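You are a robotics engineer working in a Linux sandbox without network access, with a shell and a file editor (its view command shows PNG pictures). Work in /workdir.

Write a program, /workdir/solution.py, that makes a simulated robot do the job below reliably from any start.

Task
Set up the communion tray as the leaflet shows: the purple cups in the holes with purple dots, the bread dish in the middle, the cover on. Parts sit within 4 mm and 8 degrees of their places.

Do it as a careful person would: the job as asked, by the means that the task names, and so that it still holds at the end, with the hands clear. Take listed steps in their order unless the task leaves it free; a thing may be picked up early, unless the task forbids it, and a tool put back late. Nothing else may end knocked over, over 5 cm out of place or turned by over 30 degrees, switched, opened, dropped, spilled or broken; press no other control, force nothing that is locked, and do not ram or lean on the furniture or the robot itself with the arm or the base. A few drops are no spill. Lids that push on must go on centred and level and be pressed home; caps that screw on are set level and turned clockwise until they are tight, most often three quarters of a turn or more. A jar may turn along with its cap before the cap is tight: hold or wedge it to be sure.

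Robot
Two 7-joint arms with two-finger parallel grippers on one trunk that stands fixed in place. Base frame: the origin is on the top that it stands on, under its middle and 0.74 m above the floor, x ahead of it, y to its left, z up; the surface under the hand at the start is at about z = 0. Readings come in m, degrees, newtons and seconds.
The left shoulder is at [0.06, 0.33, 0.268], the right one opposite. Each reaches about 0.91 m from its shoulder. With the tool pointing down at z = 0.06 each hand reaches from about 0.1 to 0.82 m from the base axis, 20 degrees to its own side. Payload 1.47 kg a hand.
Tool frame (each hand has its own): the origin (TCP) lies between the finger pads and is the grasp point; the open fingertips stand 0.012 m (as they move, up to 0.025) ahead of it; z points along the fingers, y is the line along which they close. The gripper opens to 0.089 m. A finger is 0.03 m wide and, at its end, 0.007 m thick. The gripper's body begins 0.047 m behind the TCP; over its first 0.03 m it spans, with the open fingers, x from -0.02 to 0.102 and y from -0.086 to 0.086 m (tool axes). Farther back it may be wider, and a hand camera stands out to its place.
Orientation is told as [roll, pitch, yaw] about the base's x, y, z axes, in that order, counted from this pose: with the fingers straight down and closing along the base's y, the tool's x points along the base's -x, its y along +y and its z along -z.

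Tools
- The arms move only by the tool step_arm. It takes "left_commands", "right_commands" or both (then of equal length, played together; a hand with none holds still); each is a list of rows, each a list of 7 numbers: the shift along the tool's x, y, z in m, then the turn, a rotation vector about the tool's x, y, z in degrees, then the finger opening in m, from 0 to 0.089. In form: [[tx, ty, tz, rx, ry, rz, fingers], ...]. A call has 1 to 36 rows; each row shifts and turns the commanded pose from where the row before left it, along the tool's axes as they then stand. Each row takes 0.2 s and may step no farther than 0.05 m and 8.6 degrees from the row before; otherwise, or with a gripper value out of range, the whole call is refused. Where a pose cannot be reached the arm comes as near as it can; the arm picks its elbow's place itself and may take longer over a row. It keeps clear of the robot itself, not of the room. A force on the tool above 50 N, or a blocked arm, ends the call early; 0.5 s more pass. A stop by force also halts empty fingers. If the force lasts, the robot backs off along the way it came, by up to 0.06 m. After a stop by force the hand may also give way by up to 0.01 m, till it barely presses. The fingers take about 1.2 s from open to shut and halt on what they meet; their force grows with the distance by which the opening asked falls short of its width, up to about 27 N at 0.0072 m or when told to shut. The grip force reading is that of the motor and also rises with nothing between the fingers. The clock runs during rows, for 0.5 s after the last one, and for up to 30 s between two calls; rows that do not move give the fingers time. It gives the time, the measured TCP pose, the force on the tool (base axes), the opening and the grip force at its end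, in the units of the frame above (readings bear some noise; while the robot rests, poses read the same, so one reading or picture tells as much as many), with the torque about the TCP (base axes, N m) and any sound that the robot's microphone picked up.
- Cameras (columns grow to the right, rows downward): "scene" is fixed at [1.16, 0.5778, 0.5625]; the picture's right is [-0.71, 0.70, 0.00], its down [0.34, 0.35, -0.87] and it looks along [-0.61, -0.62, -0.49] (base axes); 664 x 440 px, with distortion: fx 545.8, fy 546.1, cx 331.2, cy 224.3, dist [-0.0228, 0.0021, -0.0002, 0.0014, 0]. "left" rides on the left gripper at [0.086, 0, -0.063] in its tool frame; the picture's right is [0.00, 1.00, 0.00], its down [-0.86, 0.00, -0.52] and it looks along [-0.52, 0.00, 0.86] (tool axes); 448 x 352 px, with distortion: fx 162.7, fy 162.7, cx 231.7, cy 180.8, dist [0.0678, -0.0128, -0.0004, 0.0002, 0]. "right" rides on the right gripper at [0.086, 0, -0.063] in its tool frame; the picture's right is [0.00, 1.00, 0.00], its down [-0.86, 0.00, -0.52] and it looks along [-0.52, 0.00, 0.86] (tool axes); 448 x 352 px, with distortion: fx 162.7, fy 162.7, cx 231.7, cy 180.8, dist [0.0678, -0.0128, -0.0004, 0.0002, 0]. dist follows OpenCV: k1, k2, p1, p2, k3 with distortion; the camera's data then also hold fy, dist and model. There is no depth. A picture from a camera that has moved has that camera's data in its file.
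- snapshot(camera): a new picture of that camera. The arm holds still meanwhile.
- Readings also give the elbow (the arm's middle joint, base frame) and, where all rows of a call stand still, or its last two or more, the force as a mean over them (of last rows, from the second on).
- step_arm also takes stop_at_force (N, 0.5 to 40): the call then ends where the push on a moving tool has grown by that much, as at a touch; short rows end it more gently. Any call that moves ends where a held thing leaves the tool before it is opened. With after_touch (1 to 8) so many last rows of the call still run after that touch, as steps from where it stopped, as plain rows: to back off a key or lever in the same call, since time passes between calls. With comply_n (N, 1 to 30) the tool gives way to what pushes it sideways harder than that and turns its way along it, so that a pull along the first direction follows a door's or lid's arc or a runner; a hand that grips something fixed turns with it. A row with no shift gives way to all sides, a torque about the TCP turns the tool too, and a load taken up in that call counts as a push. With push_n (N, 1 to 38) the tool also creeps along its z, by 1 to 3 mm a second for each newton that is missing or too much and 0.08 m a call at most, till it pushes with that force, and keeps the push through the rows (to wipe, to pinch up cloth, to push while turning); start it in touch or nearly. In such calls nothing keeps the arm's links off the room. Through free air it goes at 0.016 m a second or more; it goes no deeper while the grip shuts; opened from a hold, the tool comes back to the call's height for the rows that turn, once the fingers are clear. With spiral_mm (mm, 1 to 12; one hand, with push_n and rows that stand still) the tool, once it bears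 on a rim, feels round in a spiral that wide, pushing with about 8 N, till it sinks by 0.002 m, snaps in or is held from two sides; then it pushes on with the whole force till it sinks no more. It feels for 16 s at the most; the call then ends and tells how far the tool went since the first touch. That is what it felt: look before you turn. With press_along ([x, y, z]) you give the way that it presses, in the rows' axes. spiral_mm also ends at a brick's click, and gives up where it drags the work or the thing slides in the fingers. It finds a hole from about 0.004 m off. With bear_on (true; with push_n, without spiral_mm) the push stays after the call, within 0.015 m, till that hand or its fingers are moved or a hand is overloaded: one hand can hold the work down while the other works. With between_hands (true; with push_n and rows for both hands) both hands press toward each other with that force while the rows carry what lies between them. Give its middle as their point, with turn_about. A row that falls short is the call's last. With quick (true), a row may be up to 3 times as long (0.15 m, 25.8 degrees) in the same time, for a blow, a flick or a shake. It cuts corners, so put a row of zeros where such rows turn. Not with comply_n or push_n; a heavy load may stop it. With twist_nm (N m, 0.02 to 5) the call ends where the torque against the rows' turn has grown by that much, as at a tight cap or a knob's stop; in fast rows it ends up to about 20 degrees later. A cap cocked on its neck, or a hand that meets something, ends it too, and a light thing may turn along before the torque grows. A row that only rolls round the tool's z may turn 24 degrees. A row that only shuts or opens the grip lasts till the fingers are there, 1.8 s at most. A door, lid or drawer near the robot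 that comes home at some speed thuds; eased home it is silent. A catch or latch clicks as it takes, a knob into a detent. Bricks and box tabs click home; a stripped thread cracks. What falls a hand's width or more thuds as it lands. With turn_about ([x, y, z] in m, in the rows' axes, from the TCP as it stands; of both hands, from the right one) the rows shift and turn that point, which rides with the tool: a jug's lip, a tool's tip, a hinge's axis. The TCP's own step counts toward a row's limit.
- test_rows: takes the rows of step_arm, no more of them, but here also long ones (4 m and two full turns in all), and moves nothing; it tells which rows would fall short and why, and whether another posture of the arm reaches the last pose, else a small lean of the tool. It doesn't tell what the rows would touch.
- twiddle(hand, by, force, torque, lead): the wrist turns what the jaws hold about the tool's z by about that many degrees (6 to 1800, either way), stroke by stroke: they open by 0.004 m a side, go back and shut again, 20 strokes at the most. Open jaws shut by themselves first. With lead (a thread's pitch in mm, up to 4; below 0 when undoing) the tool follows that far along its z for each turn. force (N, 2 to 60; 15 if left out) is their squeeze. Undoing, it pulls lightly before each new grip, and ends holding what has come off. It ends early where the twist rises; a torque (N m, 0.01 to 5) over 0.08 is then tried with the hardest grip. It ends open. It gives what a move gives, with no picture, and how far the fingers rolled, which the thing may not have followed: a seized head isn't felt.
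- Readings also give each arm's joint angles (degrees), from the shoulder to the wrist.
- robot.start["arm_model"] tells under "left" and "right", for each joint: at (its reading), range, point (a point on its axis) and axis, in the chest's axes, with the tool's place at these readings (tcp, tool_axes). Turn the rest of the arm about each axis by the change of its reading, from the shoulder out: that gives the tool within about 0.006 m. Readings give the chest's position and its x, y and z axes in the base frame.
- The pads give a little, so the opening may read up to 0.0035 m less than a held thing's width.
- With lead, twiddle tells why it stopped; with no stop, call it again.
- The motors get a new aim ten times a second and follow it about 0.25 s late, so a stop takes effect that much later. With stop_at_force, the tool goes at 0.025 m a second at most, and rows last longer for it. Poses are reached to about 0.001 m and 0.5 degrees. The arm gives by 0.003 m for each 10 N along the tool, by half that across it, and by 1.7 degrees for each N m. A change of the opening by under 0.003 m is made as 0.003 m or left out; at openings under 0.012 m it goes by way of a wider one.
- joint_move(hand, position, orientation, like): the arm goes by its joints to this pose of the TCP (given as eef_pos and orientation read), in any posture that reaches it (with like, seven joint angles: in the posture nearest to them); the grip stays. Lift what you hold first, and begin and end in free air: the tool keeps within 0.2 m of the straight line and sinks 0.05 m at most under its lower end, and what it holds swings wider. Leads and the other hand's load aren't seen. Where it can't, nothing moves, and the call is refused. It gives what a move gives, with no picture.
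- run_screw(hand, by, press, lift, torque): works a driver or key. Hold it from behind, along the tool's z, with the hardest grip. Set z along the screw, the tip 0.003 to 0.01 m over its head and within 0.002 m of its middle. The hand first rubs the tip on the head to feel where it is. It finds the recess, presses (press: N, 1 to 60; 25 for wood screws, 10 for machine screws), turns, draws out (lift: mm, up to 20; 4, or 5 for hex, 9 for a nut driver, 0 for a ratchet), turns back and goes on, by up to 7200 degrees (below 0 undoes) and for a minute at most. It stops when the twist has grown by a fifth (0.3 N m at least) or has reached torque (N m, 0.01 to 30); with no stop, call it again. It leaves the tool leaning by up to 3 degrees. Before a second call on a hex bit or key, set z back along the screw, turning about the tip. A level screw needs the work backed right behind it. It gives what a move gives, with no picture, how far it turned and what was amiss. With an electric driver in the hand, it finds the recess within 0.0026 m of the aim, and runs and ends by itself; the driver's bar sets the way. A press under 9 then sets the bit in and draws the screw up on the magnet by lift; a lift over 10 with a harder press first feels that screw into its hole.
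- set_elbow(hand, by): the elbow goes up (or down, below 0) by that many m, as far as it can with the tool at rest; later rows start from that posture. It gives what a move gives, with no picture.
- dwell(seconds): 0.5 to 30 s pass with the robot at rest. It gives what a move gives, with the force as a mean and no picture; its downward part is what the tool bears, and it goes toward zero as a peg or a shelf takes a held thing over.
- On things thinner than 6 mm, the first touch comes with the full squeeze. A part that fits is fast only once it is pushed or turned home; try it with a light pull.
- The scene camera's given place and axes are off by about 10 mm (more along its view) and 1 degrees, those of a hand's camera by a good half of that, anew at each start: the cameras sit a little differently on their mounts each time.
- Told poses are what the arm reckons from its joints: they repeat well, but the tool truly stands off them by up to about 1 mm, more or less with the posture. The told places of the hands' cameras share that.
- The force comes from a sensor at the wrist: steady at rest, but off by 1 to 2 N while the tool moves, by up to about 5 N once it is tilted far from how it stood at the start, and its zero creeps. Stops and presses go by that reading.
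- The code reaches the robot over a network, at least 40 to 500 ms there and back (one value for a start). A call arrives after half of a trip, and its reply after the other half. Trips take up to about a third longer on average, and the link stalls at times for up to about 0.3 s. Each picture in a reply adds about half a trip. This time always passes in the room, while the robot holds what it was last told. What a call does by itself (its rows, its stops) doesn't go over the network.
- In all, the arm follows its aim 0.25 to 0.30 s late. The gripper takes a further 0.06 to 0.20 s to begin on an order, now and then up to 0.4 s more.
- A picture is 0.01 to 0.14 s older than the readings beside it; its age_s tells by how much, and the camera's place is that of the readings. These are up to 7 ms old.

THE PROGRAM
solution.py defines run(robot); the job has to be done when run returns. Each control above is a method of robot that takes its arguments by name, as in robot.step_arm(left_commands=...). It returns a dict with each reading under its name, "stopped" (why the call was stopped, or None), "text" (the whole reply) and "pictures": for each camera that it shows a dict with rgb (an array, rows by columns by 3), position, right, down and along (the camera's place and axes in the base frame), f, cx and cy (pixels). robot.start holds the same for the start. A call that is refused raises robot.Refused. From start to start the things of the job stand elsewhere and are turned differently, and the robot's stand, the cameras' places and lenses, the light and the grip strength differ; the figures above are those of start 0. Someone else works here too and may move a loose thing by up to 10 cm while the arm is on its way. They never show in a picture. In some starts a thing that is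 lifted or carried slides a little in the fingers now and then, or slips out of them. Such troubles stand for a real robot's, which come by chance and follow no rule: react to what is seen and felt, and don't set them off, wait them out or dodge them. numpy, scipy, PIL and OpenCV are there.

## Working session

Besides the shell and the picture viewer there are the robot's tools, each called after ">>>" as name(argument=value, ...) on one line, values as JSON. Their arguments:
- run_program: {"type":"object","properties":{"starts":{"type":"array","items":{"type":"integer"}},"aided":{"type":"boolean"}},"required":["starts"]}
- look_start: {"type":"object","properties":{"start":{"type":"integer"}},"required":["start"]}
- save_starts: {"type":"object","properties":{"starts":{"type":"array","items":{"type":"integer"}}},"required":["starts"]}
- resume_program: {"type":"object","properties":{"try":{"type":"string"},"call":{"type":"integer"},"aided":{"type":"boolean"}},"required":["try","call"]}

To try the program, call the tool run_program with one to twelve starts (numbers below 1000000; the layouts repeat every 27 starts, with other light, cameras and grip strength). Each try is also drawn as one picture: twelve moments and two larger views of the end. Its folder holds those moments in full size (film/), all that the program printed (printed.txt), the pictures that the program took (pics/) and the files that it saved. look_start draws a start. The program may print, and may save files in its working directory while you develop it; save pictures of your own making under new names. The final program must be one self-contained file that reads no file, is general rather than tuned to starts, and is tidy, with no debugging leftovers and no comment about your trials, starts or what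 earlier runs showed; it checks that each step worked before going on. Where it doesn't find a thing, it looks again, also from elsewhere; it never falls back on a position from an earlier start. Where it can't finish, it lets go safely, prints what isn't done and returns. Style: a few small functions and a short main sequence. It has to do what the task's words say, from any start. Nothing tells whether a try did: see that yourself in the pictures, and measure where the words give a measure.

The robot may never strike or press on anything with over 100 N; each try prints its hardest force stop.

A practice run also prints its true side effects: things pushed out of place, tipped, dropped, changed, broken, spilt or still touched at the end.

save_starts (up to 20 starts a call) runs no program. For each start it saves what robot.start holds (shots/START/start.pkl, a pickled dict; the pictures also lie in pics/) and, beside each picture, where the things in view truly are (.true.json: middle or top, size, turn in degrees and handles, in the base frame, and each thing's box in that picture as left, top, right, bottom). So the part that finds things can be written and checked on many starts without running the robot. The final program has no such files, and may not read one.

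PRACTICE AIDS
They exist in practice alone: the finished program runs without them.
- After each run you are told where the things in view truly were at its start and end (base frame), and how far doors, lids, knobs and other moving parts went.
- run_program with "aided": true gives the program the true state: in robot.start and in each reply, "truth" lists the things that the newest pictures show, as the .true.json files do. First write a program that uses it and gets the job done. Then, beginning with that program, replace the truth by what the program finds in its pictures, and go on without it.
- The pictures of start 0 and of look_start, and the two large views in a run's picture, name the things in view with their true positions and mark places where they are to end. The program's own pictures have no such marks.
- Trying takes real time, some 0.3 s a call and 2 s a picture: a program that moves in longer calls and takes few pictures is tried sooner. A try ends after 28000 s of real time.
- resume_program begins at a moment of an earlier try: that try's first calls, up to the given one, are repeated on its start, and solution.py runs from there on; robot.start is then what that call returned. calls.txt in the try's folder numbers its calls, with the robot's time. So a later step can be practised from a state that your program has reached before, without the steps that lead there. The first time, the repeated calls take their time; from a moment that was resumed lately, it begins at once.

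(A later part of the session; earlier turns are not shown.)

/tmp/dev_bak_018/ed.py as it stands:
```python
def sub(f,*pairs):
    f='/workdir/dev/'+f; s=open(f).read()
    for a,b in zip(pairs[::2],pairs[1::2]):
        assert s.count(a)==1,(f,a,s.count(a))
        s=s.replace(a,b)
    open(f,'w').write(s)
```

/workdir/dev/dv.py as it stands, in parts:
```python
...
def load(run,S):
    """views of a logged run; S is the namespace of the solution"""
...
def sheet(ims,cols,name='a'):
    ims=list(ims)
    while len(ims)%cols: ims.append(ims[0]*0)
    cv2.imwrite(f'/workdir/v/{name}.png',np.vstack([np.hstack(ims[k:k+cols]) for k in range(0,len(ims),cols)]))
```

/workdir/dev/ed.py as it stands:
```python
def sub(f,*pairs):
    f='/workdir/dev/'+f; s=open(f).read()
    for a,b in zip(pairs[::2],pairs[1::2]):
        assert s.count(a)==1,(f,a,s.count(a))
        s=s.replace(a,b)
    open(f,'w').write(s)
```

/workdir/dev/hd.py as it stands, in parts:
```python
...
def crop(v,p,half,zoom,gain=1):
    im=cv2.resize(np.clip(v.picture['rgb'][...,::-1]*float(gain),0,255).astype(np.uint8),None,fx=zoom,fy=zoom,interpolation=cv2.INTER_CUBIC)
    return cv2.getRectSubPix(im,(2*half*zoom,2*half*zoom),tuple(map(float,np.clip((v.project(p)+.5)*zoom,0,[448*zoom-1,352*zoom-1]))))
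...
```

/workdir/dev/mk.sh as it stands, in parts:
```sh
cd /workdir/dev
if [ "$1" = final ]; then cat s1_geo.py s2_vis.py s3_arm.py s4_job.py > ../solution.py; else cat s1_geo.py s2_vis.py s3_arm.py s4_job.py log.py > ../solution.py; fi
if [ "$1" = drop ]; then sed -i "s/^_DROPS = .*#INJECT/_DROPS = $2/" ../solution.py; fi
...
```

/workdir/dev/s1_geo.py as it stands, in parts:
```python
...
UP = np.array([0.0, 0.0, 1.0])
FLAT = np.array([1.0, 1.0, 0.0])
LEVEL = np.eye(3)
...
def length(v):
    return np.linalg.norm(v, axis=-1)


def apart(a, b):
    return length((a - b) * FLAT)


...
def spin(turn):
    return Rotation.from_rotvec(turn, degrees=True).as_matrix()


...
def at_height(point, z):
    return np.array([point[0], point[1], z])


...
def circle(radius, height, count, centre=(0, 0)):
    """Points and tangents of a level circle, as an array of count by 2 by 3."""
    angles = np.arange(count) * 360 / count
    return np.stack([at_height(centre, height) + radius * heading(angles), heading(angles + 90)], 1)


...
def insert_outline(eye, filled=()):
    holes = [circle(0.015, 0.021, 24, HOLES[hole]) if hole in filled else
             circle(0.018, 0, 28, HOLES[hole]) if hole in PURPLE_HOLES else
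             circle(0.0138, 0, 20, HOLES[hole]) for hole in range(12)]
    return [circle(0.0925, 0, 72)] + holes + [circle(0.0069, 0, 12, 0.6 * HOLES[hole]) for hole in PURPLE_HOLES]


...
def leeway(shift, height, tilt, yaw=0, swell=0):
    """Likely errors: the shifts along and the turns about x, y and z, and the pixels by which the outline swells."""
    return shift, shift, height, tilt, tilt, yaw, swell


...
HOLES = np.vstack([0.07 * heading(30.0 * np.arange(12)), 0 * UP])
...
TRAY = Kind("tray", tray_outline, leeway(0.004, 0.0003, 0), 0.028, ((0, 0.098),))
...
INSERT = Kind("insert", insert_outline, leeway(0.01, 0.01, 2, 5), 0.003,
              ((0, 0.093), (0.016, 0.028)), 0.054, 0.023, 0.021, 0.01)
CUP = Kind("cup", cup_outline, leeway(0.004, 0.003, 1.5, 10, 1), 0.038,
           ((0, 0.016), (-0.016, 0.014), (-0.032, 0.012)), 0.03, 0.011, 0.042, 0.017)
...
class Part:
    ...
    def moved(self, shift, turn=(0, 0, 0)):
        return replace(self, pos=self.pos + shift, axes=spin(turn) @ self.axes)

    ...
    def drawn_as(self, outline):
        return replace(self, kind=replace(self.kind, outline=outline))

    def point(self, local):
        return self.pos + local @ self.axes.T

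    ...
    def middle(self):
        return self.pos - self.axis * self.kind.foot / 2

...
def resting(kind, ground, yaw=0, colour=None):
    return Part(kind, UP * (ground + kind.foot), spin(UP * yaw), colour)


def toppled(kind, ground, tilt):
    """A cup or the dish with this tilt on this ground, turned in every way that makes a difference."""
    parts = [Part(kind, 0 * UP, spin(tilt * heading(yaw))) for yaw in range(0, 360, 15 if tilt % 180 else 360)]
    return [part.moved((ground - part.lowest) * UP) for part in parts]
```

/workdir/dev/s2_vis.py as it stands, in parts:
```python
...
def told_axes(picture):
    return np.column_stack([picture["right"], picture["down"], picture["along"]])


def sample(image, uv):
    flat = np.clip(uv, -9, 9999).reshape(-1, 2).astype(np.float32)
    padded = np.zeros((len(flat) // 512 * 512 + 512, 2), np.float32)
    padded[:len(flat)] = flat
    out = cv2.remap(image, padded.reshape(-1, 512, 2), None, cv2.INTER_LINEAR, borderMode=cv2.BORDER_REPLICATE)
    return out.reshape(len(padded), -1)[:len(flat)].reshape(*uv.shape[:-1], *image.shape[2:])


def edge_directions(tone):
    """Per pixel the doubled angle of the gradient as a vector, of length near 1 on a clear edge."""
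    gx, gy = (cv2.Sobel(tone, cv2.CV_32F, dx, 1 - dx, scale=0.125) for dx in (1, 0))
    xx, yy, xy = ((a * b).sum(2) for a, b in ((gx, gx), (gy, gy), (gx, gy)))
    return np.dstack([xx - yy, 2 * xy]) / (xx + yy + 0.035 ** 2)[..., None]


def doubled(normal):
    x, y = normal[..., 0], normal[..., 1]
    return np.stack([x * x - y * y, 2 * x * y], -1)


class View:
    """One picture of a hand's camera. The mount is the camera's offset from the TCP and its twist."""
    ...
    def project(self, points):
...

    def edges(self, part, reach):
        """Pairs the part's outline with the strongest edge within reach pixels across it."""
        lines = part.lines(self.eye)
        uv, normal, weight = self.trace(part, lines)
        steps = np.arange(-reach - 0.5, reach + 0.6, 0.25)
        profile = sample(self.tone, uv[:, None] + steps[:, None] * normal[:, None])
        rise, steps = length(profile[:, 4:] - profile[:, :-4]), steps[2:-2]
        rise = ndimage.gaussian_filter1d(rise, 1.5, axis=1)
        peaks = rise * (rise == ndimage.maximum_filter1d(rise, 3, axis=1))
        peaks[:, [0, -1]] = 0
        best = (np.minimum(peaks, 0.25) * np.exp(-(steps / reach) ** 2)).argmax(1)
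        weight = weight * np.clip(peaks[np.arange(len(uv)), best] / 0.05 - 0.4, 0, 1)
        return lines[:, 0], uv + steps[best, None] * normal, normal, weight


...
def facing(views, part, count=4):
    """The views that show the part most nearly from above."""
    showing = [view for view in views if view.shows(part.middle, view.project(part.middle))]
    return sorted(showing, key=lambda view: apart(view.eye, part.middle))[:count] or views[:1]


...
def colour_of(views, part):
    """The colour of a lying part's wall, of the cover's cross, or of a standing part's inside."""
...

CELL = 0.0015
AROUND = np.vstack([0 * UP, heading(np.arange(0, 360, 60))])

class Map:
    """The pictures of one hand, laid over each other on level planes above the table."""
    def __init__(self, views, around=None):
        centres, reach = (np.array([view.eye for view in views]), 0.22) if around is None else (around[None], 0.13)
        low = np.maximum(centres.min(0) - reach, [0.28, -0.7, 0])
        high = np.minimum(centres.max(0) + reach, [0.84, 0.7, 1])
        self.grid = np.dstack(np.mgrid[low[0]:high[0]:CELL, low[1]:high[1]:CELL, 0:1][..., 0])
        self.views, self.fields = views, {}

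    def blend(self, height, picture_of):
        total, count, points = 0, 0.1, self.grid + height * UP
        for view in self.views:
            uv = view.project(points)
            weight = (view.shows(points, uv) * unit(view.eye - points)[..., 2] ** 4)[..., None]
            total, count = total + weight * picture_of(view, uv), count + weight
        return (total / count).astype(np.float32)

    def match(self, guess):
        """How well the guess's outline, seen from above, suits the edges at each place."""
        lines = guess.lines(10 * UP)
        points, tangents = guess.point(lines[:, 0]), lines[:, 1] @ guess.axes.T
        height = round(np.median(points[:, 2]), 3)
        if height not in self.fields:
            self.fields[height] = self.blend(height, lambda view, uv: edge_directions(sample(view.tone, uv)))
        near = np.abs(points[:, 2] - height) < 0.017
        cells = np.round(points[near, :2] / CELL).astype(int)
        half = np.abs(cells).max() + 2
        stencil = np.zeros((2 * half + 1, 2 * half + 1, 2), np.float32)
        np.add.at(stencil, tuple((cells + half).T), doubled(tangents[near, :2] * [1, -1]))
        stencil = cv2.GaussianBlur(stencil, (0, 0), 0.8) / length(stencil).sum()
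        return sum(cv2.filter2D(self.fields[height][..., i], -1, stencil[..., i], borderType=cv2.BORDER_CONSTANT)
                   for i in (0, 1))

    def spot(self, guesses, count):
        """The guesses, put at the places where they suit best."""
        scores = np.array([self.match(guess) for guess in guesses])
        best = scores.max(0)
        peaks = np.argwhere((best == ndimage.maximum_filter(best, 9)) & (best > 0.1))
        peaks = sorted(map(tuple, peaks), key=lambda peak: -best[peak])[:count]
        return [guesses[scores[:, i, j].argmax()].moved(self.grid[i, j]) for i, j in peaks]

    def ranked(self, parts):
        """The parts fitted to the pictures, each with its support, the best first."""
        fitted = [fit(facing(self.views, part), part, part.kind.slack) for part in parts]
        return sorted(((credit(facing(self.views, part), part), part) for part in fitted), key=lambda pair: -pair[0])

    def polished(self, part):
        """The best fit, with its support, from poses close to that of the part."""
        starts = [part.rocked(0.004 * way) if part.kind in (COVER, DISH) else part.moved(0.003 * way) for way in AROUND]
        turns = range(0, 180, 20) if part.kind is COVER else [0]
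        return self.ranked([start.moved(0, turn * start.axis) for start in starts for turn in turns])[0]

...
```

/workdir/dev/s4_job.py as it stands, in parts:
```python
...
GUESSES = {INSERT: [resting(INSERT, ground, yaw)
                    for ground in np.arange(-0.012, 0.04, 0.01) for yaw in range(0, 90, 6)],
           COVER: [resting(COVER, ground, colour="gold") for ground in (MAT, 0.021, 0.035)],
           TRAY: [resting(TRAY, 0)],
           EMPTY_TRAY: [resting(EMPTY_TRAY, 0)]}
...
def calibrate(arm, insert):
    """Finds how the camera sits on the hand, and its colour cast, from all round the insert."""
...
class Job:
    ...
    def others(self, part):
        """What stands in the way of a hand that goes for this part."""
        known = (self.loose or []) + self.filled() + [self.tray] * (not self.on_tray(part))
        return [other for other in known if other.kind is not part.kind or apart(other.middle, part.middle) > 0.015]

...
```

```bash
cd /workdir/dev; cat > pl.py <<'E'
# views from the pics folder of a run
exec(open('/workdir/dev/hd.py').read())
import json,re,time
from types import SimpleNamespace as NS
C=np.column_stack([[0,1,0],[-.857,0,-.515],[-.515,0,.857]])
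def raw(run):
    out=[]
    for f in sorted(glob.glob(f'/workdir/runs/{run}/pics/*.json'),key=lambda f:int(f.split('/')[-1].split('_')[0])):
        n,name=f.split('/')[-1][:-5].split('_')
        if int(n)==0: continue
        p=json.load(open(f)); p['position']=np.array(p['position']); T=told_axes(p); ax=T@C.T; pos=p['position']-ax@[.086,0,-.063]
        out.append(dict(n=int(n),name=name,pos=pos,axes=ax,gap=.045,picture=p,file=f[:-4]+'png',mount=np.r_[(p['position']-pos)@T,0,0,0],grey=np.zeros(2)))
    return out
def mk(b,arm=None):
    p=dict(b['picture']); p['rgb']=cv2.imread(b['file'])[...,::-1].copy() if 'file' in b else p['rgb']
    a=arm or NS(**b)
    if arm: a.pos,a.axes,a.gap=b['pos'],b['axes'],b['gap']
    v=View(a,p); v.call=b.get('n'); v.truth=b.get('truth'); return v
E
cat > u31.py <<'E'
exec(open('/workdir/dev/pl.py').read())
CASES=[]
for s in (0,13,15,4,7,9,14,3,2,5):
    run=f'019_start{s}'; R=raw(run); txt=open(f'/workdir/runs/{run}/log.txt').read()
    m=re.search(r'survey.calibrate \[left\] -> < insert \[([^\]]+)\] t\d+ b(-?\d+)',txt); mid=np.array(m.group(1).split(),float)
    cal=[b for b in R if b['name']=='left' and abs(b['pos'][2]-.145)<.005][:9]
    arm=NS(**cal[0]); it=iter(cal); arm.side=1; arm.look=lambda *a,**k:mk(next(it),arm); arm.told_mount=arm.mount
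    calibrate(arm,Part(INSERT,mid+.0015*UP,spin(UP*float(m.group(2)))))
    L=[b for b in R if b['name']=='left']; groups=[]
    for i in range(len(L)-10):
        if abs(L[i]['pos'][2]-.2)<.004 and all(abs(b['pos'][2]-.16)<.004 for b in L[i+1:i+11]) and all(L[k+1]['n']-L[k]['n']<6 for k in range(i,i+10)): groups.append(L[i+1:i+11])
    blocks=[b for b in re.findall(r'(  holes \d+ \[[^\n]*< tray[^\n]*\n[^\n]*strays .*?)(?=\n[^\n]*(?:pick|shift|MISHAP)|\Z)',txt,re.S)]
    print(s,len(groups),len(blocks),arm.mount.round(4))
    for g,b in zip(groups,blocks):
        m=re.search(r"holes \d+ (\[.*?\]) < insert \[([^\]]+)\] t\d+ b(-?\d+)",b)
        for x in g: x['mount'],x['grey']=arm.mount,arm.grey
        CASES.append(dict(run=run,views=g,sup=eval(m.group(1)),ins=np.array(m.group(2).split(),float),yaw=float(m.group(3)),text=b))
        print('   ',[l.strip()[-100:] for l in b.split('\n')[2:] if 'MISSED' in l or (re.search(r' t\d\d',l) and 'cup' in l and 'FALSE' not in l)])
pickle.dump(CASES,open('cases19.pkl','wb'))
E
python3 u31.py
```

```text
0 6 6 [ 0.0029 -0.0457 -0.1    -0.4311  0.4481 -0.3916]
    ['<white cup [0.7314 0.2246 0.012 ] t84 b-4 d[0.4 1.6 0. ] t85 y84.0>', '<purple cup [0.4555 0.0126 0.0281] t30 b167 d[ 1.5  0.6 -1.9] t42 y-103.0>']
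    ['<white cup [0.7313 0.2238 0.0143] t85 b-2 d[0.3 0.8 2.3] t85 y84.0>', '<purple cup [0.4554 0.0126 0.0283] t29 b165 d[ 1.4  0.6 -1.7] t42 y-103.0>']
    ['<white cup [0.7314 0.225  0.0121] t84 b-3 d[0.4 2.  0.1] t85 y84.0>', '<purple cup [0.4545 0.0132 0.0314] t179 b37 d[0.5 1.2 1.4] t42 y-103.0>']
    ['<white cup [0.7314 0.2244 0.0114] t85 b-3 d[ 0.4  1.4 -0.6] t85 y84.0>', '<purple cup [0.4554 0.0137 0.0327] t179 b50 d[1.4 1.7 2.7] t42 y-103.0>']
    ['<white cup [0.7316 0.2248 0.0117] t85 b-5 d[ 0.6  1.8 -0.3] t85 y84.0>', '<purple cup [0.4554 0.0138 0.033 ] t179 b98 d[1.4 1.8 3. ] t42 y-103.0>']
    ['<white cup [0.7313 0.2246 0.0116] t85 b-4 d[ 0.3  1.6 -0.4] t85 y84.0>', '<purple cup [0.4557 0.0146 0.0318] t179 b115 d[1.7 2.6 1.8] t42 y-103.0>']Traceback (most recent call last):
  File "/workdir/dev/u31.py", line 8, in <module>
    calibrate(arm,Part(INSERT,mid+.0015*UP,spin(UP*float(m.group(2)))))
    ~~~~~~~~~^^^^^^^^^^^^^^^^^^^^^^^^^^^^^^^^^^^^^^^^^^^^^^^^^^^^^^^^^^
  File "<string>", line 725, in calibrate
Mishap: the insert is not where it was
```

```bash
cd /workdir/dev; python3 - <<'E'
from ed import sub
sub('u31.py',"    calibrate(arm,Part(INSERT,mid+.0015*UP,spin(UP*float(m.group(2)))))\n","    ch=Map([mk([b for b in R if b['n']<cal[0]['n']][-1])]); calibrate(arm,ch.polished(ch.ranked(ch.spot(GUESSES[INSERT],3))[0][1])[1])\n")
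E
python3 u31.py 2>&1 | cut -c1-200 | grep -v "^    \['<white cup \[0.73"
```

```text
0 6 6 [ 0.0028 -0.0457 -0.1    -0.4358  0.4491 -0.3854]
13 5 5 [-0.0051 -0.0347 -0.0834 -0.5489  0.0544 -0.494 ]
    ['<purple cup [ 0.732  -0.2174  0.0125] t84 b0 d[-1.  -0.4  0.5] t85 y-79.0>', '<purple cup [0.7214 0.3298 0.013 ] t84 b24 d[ 0.4  1.8 -0. ] t84 y100.0>', '<white cup [ 0.7282 -0.4018  0.0127] t84
    ['<white cup [ 0.7277 -0.4021  0.0144] t84 b-14 d[-1.3 -0.1  2.4] t85 y64.0>', '<purple cup [0.4573 0.059  0.0509] t58 b1 d[-8.7 -2.  27.9] t0 y94.0>', '606.5 #591 MISSED communion cup [0.417, 0.0
    ['<white cup [ 0.7279 -0.4018  0.0128] t85 b-15 d[-1.1  0.2  0.8] t85 y64.0>', '<purple cup [0.4584 0.0562 0.05  ] t57 b15 d[-7.6 -4.8 27. ] t0 y94.0>', '709.3 #688 MISSED communion cup [0.417, 0.
    ['<white cup [ 0.7277 -0.4017  0.013 ] t84 b-14 d[-1.3  0.3  1. ] t85 y64.0>', '<purple cup [0.4648 0.0611 0.0399] t178 b-113 d[-1.2  0.1 16.9] t0 y94.0>', '808.3 #784 MISSED communion cup [0.417,
    ['<white cup [ 0.7283 -0.4016  0.013 ] t85 b-13 d[-0.7  0.4  1. ] t85 y64.0>', '<purple cup [ 0.5331 -0.0075  0.0388] t178 b-2 d[-1.9  1.5 15.8] t0 y113.0>', '908.6 #881 MISSED communion cup [0.41
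15 2 2 [ 0.0007 -0.0398 -0.0931  0.1443  0.4281  0.1912]
    ['<purple cup [0.5002 0.4273 0.0119] t83 b-35 d[-0.8  0.3 -1.1] t84 y-123.0>', '<purple cup [ 0.4931 -0.3183  0.0175] t83 b86 d[ 0.1  0.7 -1.5] t84 y-5.0>', '<purple cup [0.5621 0.0335 0.0311] t85
    ['<purple cup [0.4995 0.4274 0.0115] t84 b-36 d[-1.5  0.4 -1.5] t84 y-123.0>', '<purple cup [ 0.493  -0.3178  0.0158] t85 b88 d[ 0.   1.2 -3.2] t84 y-5.0>', '998.2 #757 MISSED communion cup [0.536
4 4 4 [-0.0011 -0.0439 -0.0946 -0.3356 -0.1767 -0.2937]
    ['<purple cup [0.626  0.1028 0.0161] t88 b-53 d[-0.  -0.2 -0.9] t95 y-148.0>', '<purple cup [0.511  0.0422 0.0412] t30 b-15 d[-5.  -0.8 18.2] t0 y31.0>', '579.8 #568 MISSED communion cup [0.545, -
    ['<purple cup [0.6263 0.1031 0.0165] t87 b-53 d[ 0.3  0.1 -0.5] t95 y-148.0>', '<purple cup [ 0.5458 -0.0842  0.0329] t55 b142 d[0.8 0.8 1.9] t48 y-55.0>']
    ['<purple cup [0.6256 0.1036 0.0168] t88 b-53 d[-0.4  0.6 -0.2] t95 y-148.0>', '<purple cup [0.514  0.0453 0.0415] t28 b-35 d[-2.   2.3 18.5] t0 y31.0>', '796.6 #773 MISSED communion cup [0.544, -
    ['<purple cup [0.6266 0.1029 0.0173] t87 b-52 d[ 0.6 -0.1  0.3] t95 y-148.0>', '<purple cup [ 0.5449 -0.083   0.0295] t31 b145 d[ 0.9  2.  -1.5] t47 y-58.0>']
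7 2 2 [-0.0052 -0.0433 -0.0943 -0.1343 -0.0807 -0.1718]
    ['<purple cup [ 0.4697 -0.0376  0.0411] t56 b12 d[ 2.7  0.4 18.1] t0 y94.0>', '884.7 #686 MISSED communion cup [0.609, -0.044, 0.031] 56 from tray 0.07']
    ['<purple cup [ 0.4681 -0.0389  0.04  ] t54 b1 d[ 1.1 -0.9 17. ] t0 y94.0>', '1007.2 #783 MISSED communion cup [0.609, -0.044, 0.031] 56 from tray 0.07']
9 4 4 [-0.0011 -0.0375 -0.1052  0.2944 -0.4546 -0.3793]
    ['<purple cup [0.6195 0.0145 0.0131] t84 b-24 d[ 0.5 -0.5  0.1] t84 y-113.0>', '400.5 #390 MISSED communion cup [0.485, -0.222, 0.018] 82 from tray 0.15']
    ['<purple cup [0.6198 0.0134 0.0153] t85 b-23 d[ 0.8 -1.6  2.3] t84 y-113.0>', '<purple cup [ 0.4852 -0.2222  0.0184] t83 b-84 d[ 0.2 -0.2  0.4] t82 y24.0>', '607.6 #574 MISSED communion cup [0.44
    ['<purple cup [0.6198 0.0148 0.0137] t84 b-24 d[ 0.8 -0.2  0.7] t84 y-113.0>', '<purple cup [ 0.4848 -0.2223  0.018 ] t83 b-83 d[-0.2 -0.3  0. ] t82 y24.0>', '713.2 #670 MISSED communion cup [0.44
    ['<purple cup [0.6202 0.0147 0.0143] t84 b-25 d[ 1.2 -0.3  1.3] t84 y-113.0>', '<purple cup [ 0.4848 -0.2224  0.0185] t82 b-83 d[-0.2 -0.4  0.5] t82 y24.0>', '<purple cup [ 0.4468 -0.0053  0.04  ]
14 2 2 [-0.0047 -0.0452 -0.0916  0.2815 -0.0197 -0.2618]
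    ['<purple cup [0.7317 0.3259 0.0126] t84 b-4 d[0.7 0.9 0.6] t85 y98.0>', '<purple cup [ 0.7271 -0.3765  0.0141] t83 b-18 d[ 1.1 -0.5  2.1] t84 y-96.0>', '<purple cup [0.5251 0.0314 0.034 ] t85 b-9
    ['<purple cup [0.7316 0.326  0.0126] t84 b-4 d[0.6 1.  0.6] t85 y98.0>', '<purple cup [ 0.4464 -0.3017  0.0185] t84 b-1 d[ 1.4 -0.7 -0.5] t84 y91.0>']
3 2 3 [ 0.0003 -0.0412 -0.108  -0.5467  0.5011  0.1234]
    ['<purple cup [0.7167 0.1223 0.0106] t83 b13 d[-0.3  0.3 -2.4] t84 y88.0>', '<purple cup [ 0.5221 -0.1764  0.0131] t83 b-175 d[ 0.1 -0.4  0.1] t84 y93.0>', '531.3 #537 MISSED communion cup [0.488,
    ['<purple cup [0.7165 0.1225 0.011 ] t83 b13 d[-0.5  0.5 -2. ] t84 y88.0>', '<purple cup [ 0.5219 -0.1763  0.0132] t84 b-175 d[-1.1 -0.3  0.2] t84 y93.0>', '638.1 #637 MISSED communion cup [0.488,
2 1 1 [-0.0022 -0.038  -0.0967  0.0919 -0.2165 -0.0266]
    ['<white cup [ 0.7203 -0.3411  0.0115] t84 b2 d[ 0.3 -0.1 -1.5] t84 y106.0>', '<purple cup [0.4897 0.036  0.031 ] t85 b-164 d[-2.3  0.  -1. ] t95 y122.0>']
5 2 2 [ 0.0037 -0.0453 -0.101   0.1313  0.2882  0.204 ]
    ['<white cup [ 0.5337 -0.5186  0.012 ] t82 b-72 d[-0.3 -0.6 -1. ] t84 y20.0>', '<purple cup [0.5957 0.1289 0.0181] t83 b-177 d[ 0.7 -1.1 -0.9] t84 y96.0>']
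    ['<purple cup [ 0.6757 -0.0206  0.0114] t83 b-156 d[-0.3  0.4 -1.6] t84 y-81.0>', '<white cup [ 0.5339 -0.5189  0.0126] t84 b-72 d[-0.1 -0.9 -0.4] t84 y20.0>']
```

```bash
cd /workdir/dev; cat > u32.py <<'E'
exec(open('/workdir/dev/pl.py').read())
CS=pickle.load(open('cases19.pkl','rb'))
for i,c in enumerate(CS): print(i,c['run'][9:],end='; ')
pick=[0,7,12,13,17,19,20,23,25,27]
ims=[]
for i in pick:
    c=CS[i]
    for k in (0,5): ims.append(crop(mk(c['views'][k]),c['ins'],90,2,1.2))
sheet(ims,4); im=cv2.imread('/workdir/v/a.png'); cv2.imwrite('/workdir/v/a.png',cv2.resize(im,None,fx=.85,fy=.85,interpolation=cv2.INTER_AREA))
E
python3 u32.py
```

```text
0 0; 1 0; 2 0; 3 0; 4 0; 5 0; 6 13; 7 13; 8 13; 9 13; 10 13; 11 15; 12 15; 13 4; 14 4; 15 4; 16 4; 17 7; 18 7; 19 9; 20 9; 21 9; 22 9; 23 14; 24 14; 25 3; 26 3; 27 2; 28 5; 29 5; 
```

View /workdir/v/a.png

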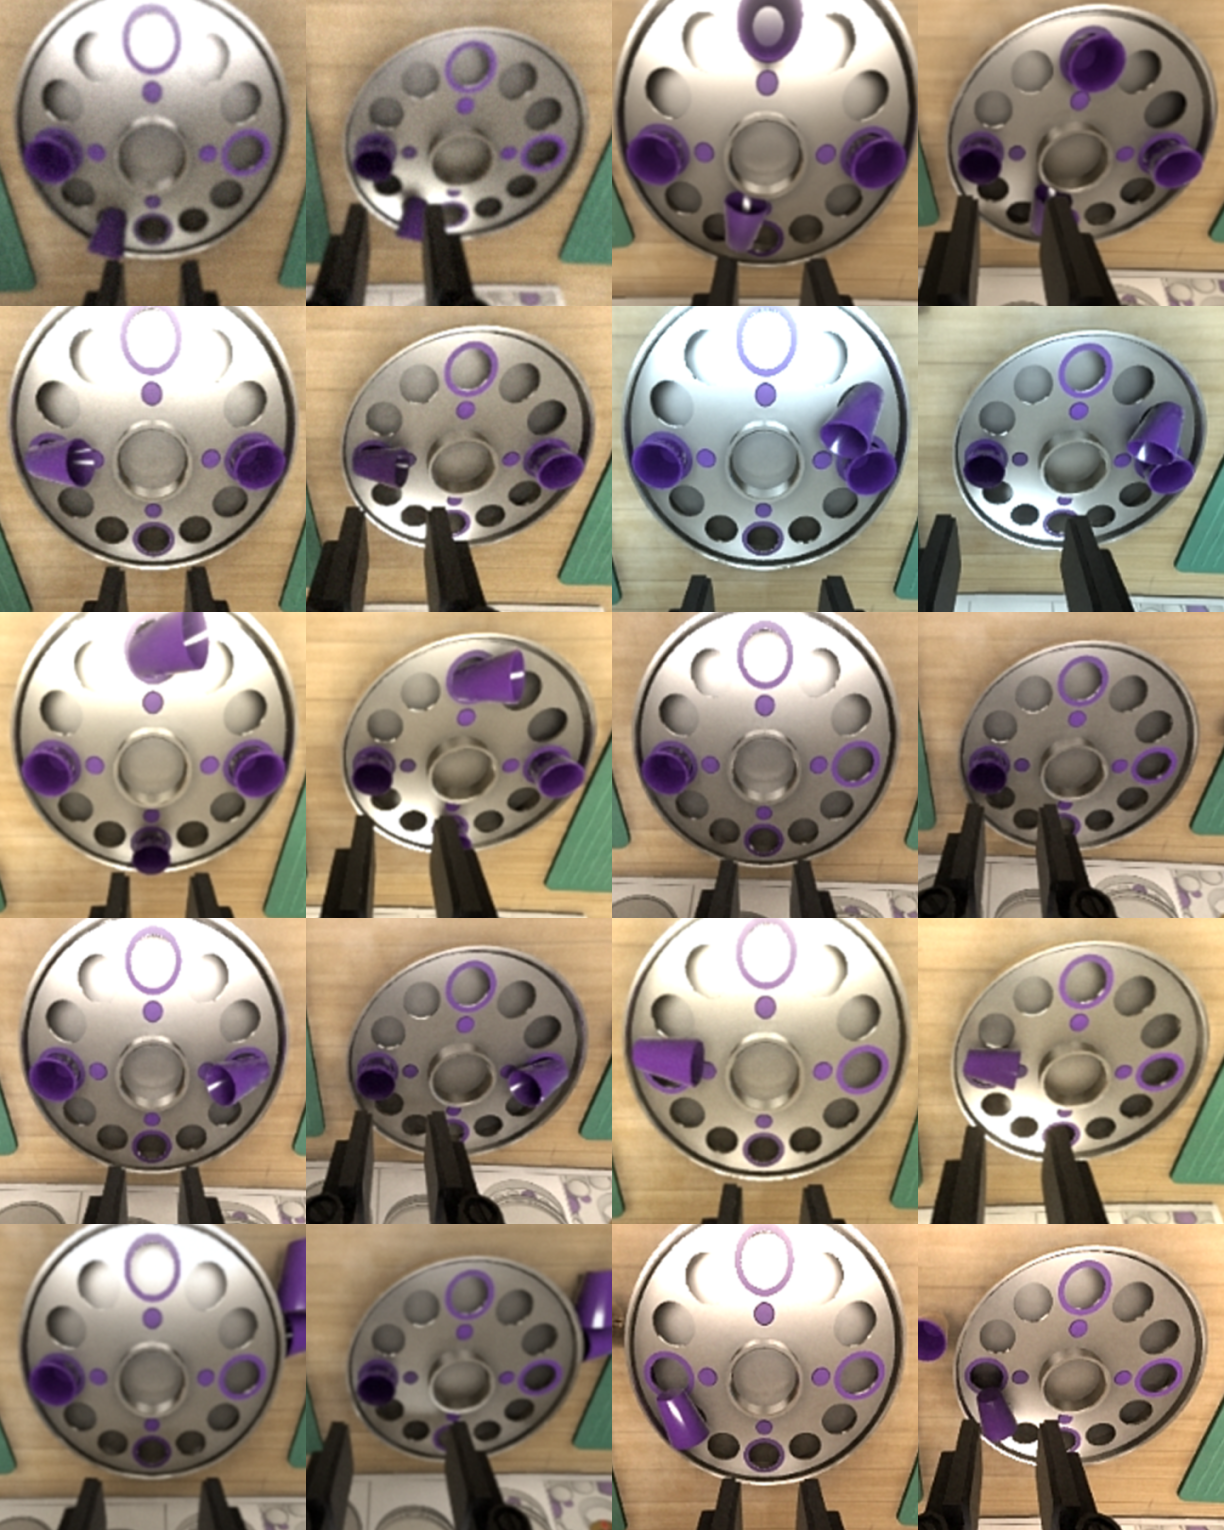

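```bash
cd /workdir/dev; python3 - <<'E'
from ed import sub
sub('s2_vis.py','''        height = round(np.median(points[:, 2]), 3)
        if height not in self.fields:
            self.fields[height] = self.blend(height, lambda view, uv: edge_directions(sample(view.tone, uv)))
        near = np.abs(points[:, 2] - height) < 0.017
        cells = np.round(points[near, :2] / CELL).astype(int)
        half = np.abs(cells).max() + 2
        stencil = np.zeros((2 * half + 1, 2 * half + 1, 2), np.float32)
        np.add.at(stencil, tuple((cells + half).T), doubled(tangents[near, :2] * [1, -1]))
        stencil = cv2.GaussianBlur(stencil, (0, 0), 0.8) / length(stencil).sum()
        return sum(cv2.filter2D(self.fields[height][..., i], -1, stencil[..., i], borderType=cv2.BORDER_CONSTANT)
                   for i in (0, 1))
''','''        cells, directions = np.round(points / [CELL, CELL, LAYER]).astype(int), doubled(tangents[:, :2] * [1, -1])
        rows, columns = self.grid.shape[:2]
        total = np.zeros((rows, columns, 2), np.float32)
        for (i, j, layer), direction in zip(cells + [PAD, PAD, 0], directions.astype(np.float32)):
            total += self.layer(layer)[i:i + rows, j:j + columns] * direction
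        return total.sum(2) / length(directions).sum()
''','''    def match(self, guess):
''','''    def layer(self, index):
        """The directions of the edges on one level plane."""
        if index not in self.layers:
            field = self.blend(index * LAYER, lambda view, uv: edge_directions(sample(view.tone, uv)))
            self.layers[index] = np.pad(cv2.GaussianBlur(field, (0, 0), 0.8), ((PAD, PAD), (PAD, PAD), (0, 0)))
        return self.layers[index]

    def match(self, guess):
''','self.views, self.fields = views, {}','self.views, self.layers = views, {}',
'CELL = 0.0015\n','CELL, LAYER, PAD = 0.0015, 0.004, 90\n',
'''    def edges(self, part, reach):
''','''    def discount(self, part):
        """Lets the edges of a known part count for nothing in the support of others."""
        lines = part.lines(self.eye)
        for ends in self.project(part.point(lines[:, :1] + lines[:, 1:] * [[-0.003], [0.003]])):
            cv2.line(self.grain, *np.round(ends).astype(int).tolist(), (0, 0), 3)

    def edges(self, part, reach):
''')
E
cat > u33.py <<'E'
exec(open('/workdir/dev/pl.py').read())
CS=pickle.load(open('cases19.pkl','rb'))
TR={0:(.454,.012,.030,42),1:(.454,.012,.030,42),7:(.417,.007,.034,84),8:(.417,.007,.034,84),12:(.536,.037,.032,68),13:(.545,-.085,.031,48),14:(.545,-.085,.031,48),17:(.609,-.044,.031,56),20:(.447,-.141,.032,59),23:(.525,.031,.034,85),27:(.492,.036,.032,95),6:None,19:None,28:None}
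def known_outline(eye):
    return [circle(r,h,48) for r in (.028,.0245) for h in (0,.016)]+[circle(.0138,0,20,h) for h in HOLES[:12]]+insert_outline(eye)
SC=replace(CUP,slack=leeway(.004,.004,15,15,1))
for i,t in TR.items():
    c=CS[i]; V=[mk(b) for b in c['views']]; ins=resting(INSERT,.018,c['yaw']).moved(c['ins']*FLAT)
    seats=[Part(CUP,at_height(ins.point(HOLES[h]),.042),LEVEL) for h in range(12) if float(c['sup'][h][:-1])>.5]
    t0=time.time(); ch=Map(V,ins.pos)
    for v in V:
        for p in seats+[ins.drawn_as(known_outline),resting(TRAY,0).moved(ins.pos*FLAT)]: v.discount(p)
    F=[]
    for z in (.032,.04,.048):
      for tilts in ((0,20,),(40,55),(70,85,100),(125,150,180)):
        G=[p.moved(z*UP-p.middle) for tilt in tilts for p in toppled(SC,0,tilt)]
        F+=ch.ranked(ch.spot(G,8))
    F.sort(key=lambda x:-x[0])
    good=[(s,p) for s,p in F if t and length(p.middle-t[:3])<.012]; bad=[(s,p) for s,p in F if not(t and length(p.middle-t[:3])<.02)]
    d=lambda s,p:f"{s:.2f} {colour_of(facing(V,p),p)} z{p.middle[2]:.3f} r{apart(p.middle,ins.pos):.3f} t{p.tilt:.0f}"
    print(i,f'{time.time()-t0:.0f}s',t and t[3],[d(*g) for g in good[:2]],good and ((good[0][1].middle-t[:3])*1000).round(1),'| bad',[d(*g) for g in bad[:2]])
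E
python3 u33.py
```

```text
0 18s 42 ['0.24 purple z0.028 r0.076 t36', '0.21 purple z0.027 r0.075 t23'] [ 0.8  0.5 -1.6] | bad ['0.24 white z0.034 r0.003 t21', '0.11 white z0.044 r0.007 t39']
1 20s 42 ['0.25 purple z0.029 r0.076 t36', '0.19 purple z0.030 r0.074 t23'] [ 1.1  0.3 -1. ] | bad ['0.20 white z0.037 r0.005 t23', '0.16 None z0.048 r0.153 t2']
7 19s 84 ['0.17 purple z0.034 r0.051 t84', '0.17 purple z0.033 r0.051 t85'] [ 0.4 -0.3 -0.3] | bad ['0.21 white z0.037 r0.005 t21', '0.20 white z0.025 r0.006 t21']
8 19s 84 ['0.18 purple z0.035 r0.051 t84', '0.18 purple z0.035 r0.051 t84'] [ 0.7 -0.1  0.9] | bad ['0.22 white z0.036 r0.006 t15', '0.20 white z0.027 r0.005 t17']
12 18s 68 ['0.13 purple z0.041 r0.065 t100', '0.08 purple z0.033 r0.064 t68'] [ 2.4 -0.1  9. ] | bad ['0.22 white z0.036 r0.006 t17', '0.18 white z0.024 r0.006 t18']
13 18s 48 ['0.14 purple z0.035 r0.070 t67', '0.11 purple z0.030 r0.064 t49'] [ 6.  -1.5  3.7] | bad ['0.49 purple z0.032 r0.163 t91', '0.29 purple z0.045 r0.158 t82']
14 16s 48 ['0.19 purple z0.038 r0.064 t71', '0.11 purple z0.031 r0.064 t49'] [-1.5  1.7  7.5] | bad ['0.54 purple z0.032 r0.163 t91', '0.40 purple z0.040 r0.162 t91']
17 17s 56 ['0.05 purple z0.031 r0.071 t58', '0.04 purple z0.031 r0.071 t58'] [-0.6 -0.3 -0.5] | bad ['0.24 white z0.029 r0.005 t25', '0.23 white z0.036 r0.005 t22']
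20 17s 59 ['0.05 purple z0.041 r0.064 t93', '0.02 purple z0.031 r0.074 t17'] [5.5 1.2 8.7] | bad ['0.29 white z0.046 r0.135 t37', '0.27 white z0.035 r0.005 t19']
23 18s 85 ['0.44 purple z0.035 r0.064 t85', '0.44 purple z0.034 r0.064 t85'] [0.3 0.1 0.5] | bad ['0.27 white z0.032 r0.005 t18', '0.21 white z0.029 r0.006 t18']
27 18s 95 ['0.32 purple z0.032 r0.069 t93', '0.28 purple z0.036 r0.069 t72'] [-0.2  0.6  0.1] | bad ['0.64 purple z0.027 r0.126 t34', '0.58 purple z0.024 r0.114 t14']
6 18s None [] [] | bad ['0.24 white z0.028 r0.005 t17', '0.23 white z0.035 r0.005 t19']
19 18s None [] [] | bad ['0.26 white z0.029 r0.006 t18', '0.26 white z0.035 r0.005 t18']
28 18s None [] [] | bad ['0.25 white z0.035 r0.004 t21', '0.24 white z0.025 r0.007 t17']
```

```bash
cd /workdir/dev; sed -i 's/^    for v in V:$/    for v in V[:0]:/' u33.py; sed -i 's/bad=\[(s,p) for s,p in F if not(t and length(p.middle-t\[:3\])<.02)\]/bad=[(s,p) for s,p in F if not(t and length(p.middle-t[:3])<.02) and p.middle[2]>.027 and apart(p.middle,ins.pos)<.1 and all(min(length(p.middle-o.middle),length(p.pos-o.pos))>.02 for o in seats)]/' u33.py; python3 u33.py
```

```text
0 19s 42 ['0.59 purple z0.028 r0.076 t36', '0.50 purple z0.027 r0.075 t23'] [ 0.8  0.5 -1.6] | bad ['0.56 white z0.032 r0.068 t18', '0.54 None z0.029 r0.067 t25']
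1 19s 42 ['0.59 purple z0.029 r0.076 t36', '0.56 purple z0.029 r0.079 t157'] [ 1.1  0.3 -1. ] | bad ['0.55 None z0.028 r0.068 t26', '0.54 white z0.035 r0.069 t18']
7 18s 84 ['0.52 purple z0.033 r0.051 t85', '0.52 purple z0.034 r0.051 t84'] [ 0.3 -0.3 -0.6] | bad ['0.43 purple z0.048 r0.074 t35', '0.41 white z0.038 r0.062 t152']
8 20s 84 ['0.51 purple z0.035 r0.051 t84', '0.51 purple z0.035 r0.051 t84'] [ 0.7 -0.1  0.9] | bad ['0.44 white z0.029 r0.071 t149', '0.40 purple z0.046 r0.056 t36']
12 18s 68 ['0.47 purple z0.032 r0.064 t68', '0.46 purple z0.033 r0.064 t68'] [ 0.  -0.4  0.3] | bad ['0.64 None z0.027 r0.068 t24', '0.60 white z0.031 r0.072 t39']
13 19s 48 ['0.54 purple z0.030 r0.064 t49', '0.54 purple z0.030 r0.064 t49'] [-1.   1.1 -1.3] | bad ['0.59 white z0.027 r0.068 t24', '0.52 white z0.032 r0.068 t16']
14 19s 48 ['0.53 purple z0.031 r0.064 t49', '0.52 purple z0.030 r0.064 t49'] [-0.9  1.3 -0.5] | bad ['0.59 white z0.030 r0.072 t40', '0.56 white z0.029 r0.067 t25']
17 19s 56 ['0.48 purple z0.031 r0.071 t58', '0.47 purple z0.031 r0.071 t58'] [-0.6 -0.3 -0.5] | bad ['0.45 purple z0.044 r0.071 t19', '0.44 white z0.030 r0.075 t67']
20 18s 59 ['0.42 purple z0.030 r0.064 t60', '0.42 purple z0.031 r0.064 t61'] [ 1.6  1.4 -2.1] | bad ['0.60 white z0.028 r0.072 t41', '0.55 white z0.033 r0.068 t17']
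23 19s 85 ['0.77 purple z0.034 r0.064 t85', '0.77 purple z0.035 r0.064 t85'] [0.3 0.1 0.3] | bad ['0.65 white z0.028 r0.076 t39', '0.61 white z0.029 r0.073 t40']
27 19s 95 ['0.70 purple z0.032 r0.069 t93', '0.61 purple z0.034 r0.069 t74'] [-0.2  0.6  0.1] | bad ['0.59 white z0.029 r0.070 t17', '0.55 None z0.033 r0.071 t41']
6 19s None [] [] | bad ['0.62 white z0.027 r0.073 t40', '0.57 white z0.033 r0.076 t45']
19 19s None [] [] | bad ['0.62 white z0.029 r0.069 t18', '0.59 white z0.034 r0.073 t43']
28 19s None [] [] | bad ['0.61 None z0.030 r0.072 t178', '0.60 None z0.043 r0.071 t178']
```

```bash
cd /workdir; f(){ grep -B$3 "#$2 MISHAP" runs/019_start$1/log.txt | grep -v "^     " | cut -c1-190; echo; }; f 5 761 12; f 14 457 10; f 15 407 16; f 3 854 7; f 2 913 6; f 5 386 7
```

```text
 996.1 #743 shift [ right <purple cup [ 0.6772 -0.0227  0.0162] t82 b-158 d[ 0.2 -1.7  3.2] t82 y-101.0>]
 996.1 #743   shift.free_spot [right] -> [[ 0.5005 -0.3325  0.006 ] ]
 996.1 #743 pick [ right <purple cup [ 0.6772 -0.0227  0.0162] t82 b-158 d[ 0.2 -1.7  3.2] t82 y-101.0>]
1002.8 #749   inspect.polished [] -> [0.878 <purple cup [ 0.6771 -0.0212  0.0124] t81 b-158 d[ 0.1 -0.2 -0.6] t82 y-101.0>]
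1002.8 #749   pick.best_grasp [right] -> [0.026 [ 0.6624 -0.027   0.028 ] M]
1007.2 #753   pick.fit [[v745 v748 v752]] -> <purple cup [ 0.6771 -0.0212  0.012 ] t80 b-158 d[ 0.1 -0.2 -1. ] t82 y-101.0>
1007.2 #753     support 0.78
1007.2 #753     support 0.87
1011.6 #755   feel False [ 0.9 -0.5 -0. ] z 0.0278
1014.3 #756   grip 0.023 0.0308 20.2 [0.0, 0.0, 0.6]
1024.3 #761   feel False [ 0.7 -0.9  0.9] z 0.035
1024.3 #761 MISHAP the table was not felt

 436.3 #441   shift.free_spot [right] -> [[ 0.5005 -0.3273  0.006 ] ]
 436.3 #441 pick [ right <purple cup [ 0.7271 -0.3765  0.0141] t83 b-18 d[ 1.1 -0.5  2.1] t84 y-96.0>]
 440.6 #447   inspect.polished [] -> [0.814 <purple cup [ 0.7269 -0.3769  0.0142] t82 b-18 d[ 0.9 -0.9  2.2] t84 y-96.0>]
 440.6 #447   pick.best_grasp [right] -> [0.048 [ 0.742  -0.3818  0.0294] M]
 444.0 #451   pick.fit [[v443 v446 v450]] -> <purple cup [ 0.727  -0.377   0.0138] t83 b-18 d[ 1.  -1.   1.8] t84 y-96.0>
 444.0 #451     support 0.77
 444.0 #451     support 0.82
 447.3 #453   feel True [ 0.4 -0.4  1.9] z 0.0306
 450.3 #455   grip 0.023 0.0304 27.5 [0.0, 0.1, 0.0]
 455.2 #457   STOP stopped in row 15 (right hand): the held thing left the tool; the commanded pose is now the measured one
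 455.2 #457 MISHAP the cup is not between the fingers

 485.5 #380   inspect.polished [] -> [0.815 <purple cup [ 0.7244 -0.4378  0.0151] t82 b-23 d[0.4 0.2 2.1] t84 y-111.0>]
 485.5 #380   pick.best_grasp [right] -> [0.045 [ 0.7391 -0.4439  0.0304] M]
 489.9 #384   pick.fit [[v376 v379 v383]] -> <purple cup [ 0.7246 -0.4382  0.0137] t82 b-22 d[ 0.6 -0.2  0.7] t84 y-111.0>
 489.9 #384     support 0.65
 489.9 #384     support 0.82
 494.4 #386   feel True [0.3 0.6 1. ] z 0.0299
 497.9 #388   grip 0.023 0.0305 27.2 [-0.6, -1.0, 0.5]
 509.6 #393   feel True [-1.1 -0.2  9.6] z 0.0516
 511.5 #394   grip 0.054 0.0535 0.0 [-1.6, 1.3, -0.3]
 516.9 #397 shift [ right <purple cup [ 0.4993 -0.3327  0.0279] t40 b81 FALSE>]
 516.9 #397   shift.free_spot [right] -> [[ 0.5005 -0.3325  0.006 ] ]
 516.9 #397 pick [ right <purple cup [ 0.4993 -0.3327  0.0279] t40 b81 FALSE>]
 522.8 #403   inspect.polished [] -> [0.459 <purple cup [ 0.4923 -0.3215  0.0215] t40 b85 d[-0.7 -2.5  2.5] t84 y-5.0>]
 522.8 #403   pick.best_grasp [right] -> [0.050 [ 0.4932 -0.3113  0.0486] M]
 528.0 #407   pick.fit [[v399 v402 v406]] -> <purple cup [ 0.4928 -0.3208  0.0217] t40 b83 d[-0.2 -1.8  2.7] t84 y-5.0>
 528.0 #407     support 0.05
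 528.0 #407 MISHAP the cup is not where it was

 896.3 #844 shift [ right <purple cup [ 0.4885 -0.1909  0.0145] t83 b99 d[0.5 1.1 1.5] t84 y11.0>]
 896.3 #844   shift.free_spot [right] -> [[ 0.4986 -0.3325  0.006 ] ]
 896.3 #844 pick [ right <purple cup [ 0.4885 -0.1909  0.0145] t83 b99 d[0.5 1.1 1.5] t84 y11.0>]
 901.0 #850   inspect.polished [] -> [0.689 <purple cup [ 0.4882 -0.1922  0.0122] t82 b97 d[ 0.2 -0.2 -0.8] t84 y11.0>]
 901.0 #850   pick.best_grasp [right] -> [-0.007 [ 0.4875 -0.1872  0.0274] M]
 905.9 #854   pick.fit [[v846 v849 v853]] -> <purple cup [ 0.4882 -0.1922  0.0119] t83 b97 d[ 0.2 -0.2 -1.1] t84 y11.0>
 905.9 #854     support 0.17
 905.9 #854 MISHAP the cup is not where it was

 957.0 #903 pick [ left <white cup [0.5861 0.2791 0.024 ] t2 b-0 d[-0.9  0.1 -1. ] t0 y87.0> 149.824]
 961.4 #909   inspect.polished [] -> [0.910 <white cup [0.5856 0.279  0.0244] t3 b2 d[-1.4 -0.  -0.6] t0 y87.0>]
 961.4 #909   pick.best_grasp [left] -> [0.014 [0.587  0.2792 0.0544] M]
 964.0 #913   pick.fit [[v905 v908 v912]] -> <white cup [0.5856 0.279  0.0249] t3 b2 FALSE>
 964.0 #913     support 0.12
 964.0 #913 MISHAP the cup is not where it was

 474.3 #373   grip 0.0428 0.0425 0.1 [0.4, 0.1, 0.4]
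 475.9 #376   holes 2 ['0.81p']
 475.9 #376 pick [ right <purple cup [ 0.6486 -0.3702  0.023 ] t1 b-0 d[-0.4 -0.2 -2. ] t0 y-1.0> -89.842]
 481.4 #382   inspect.polished [] -> [0.895 <purple cup [ 0.6489 -0.3698  0.0224] t1 b0 d[-0.1  0.2 -2.6] t0 y-1.0>]
 481.4 #382   pick.best_grasp [right] -> [0.025 [ 0.6486 -0.37    0.0524] M]
 486.9 #386   pick.fit [[v378 v381 v385]] -> <purple cup [ 0.6488 -0.3702  0.0235] t1 b0 FALSE>
 486.9 #386     support 0.04
 486.9 #386 MISHAP the cup is not where it was
```

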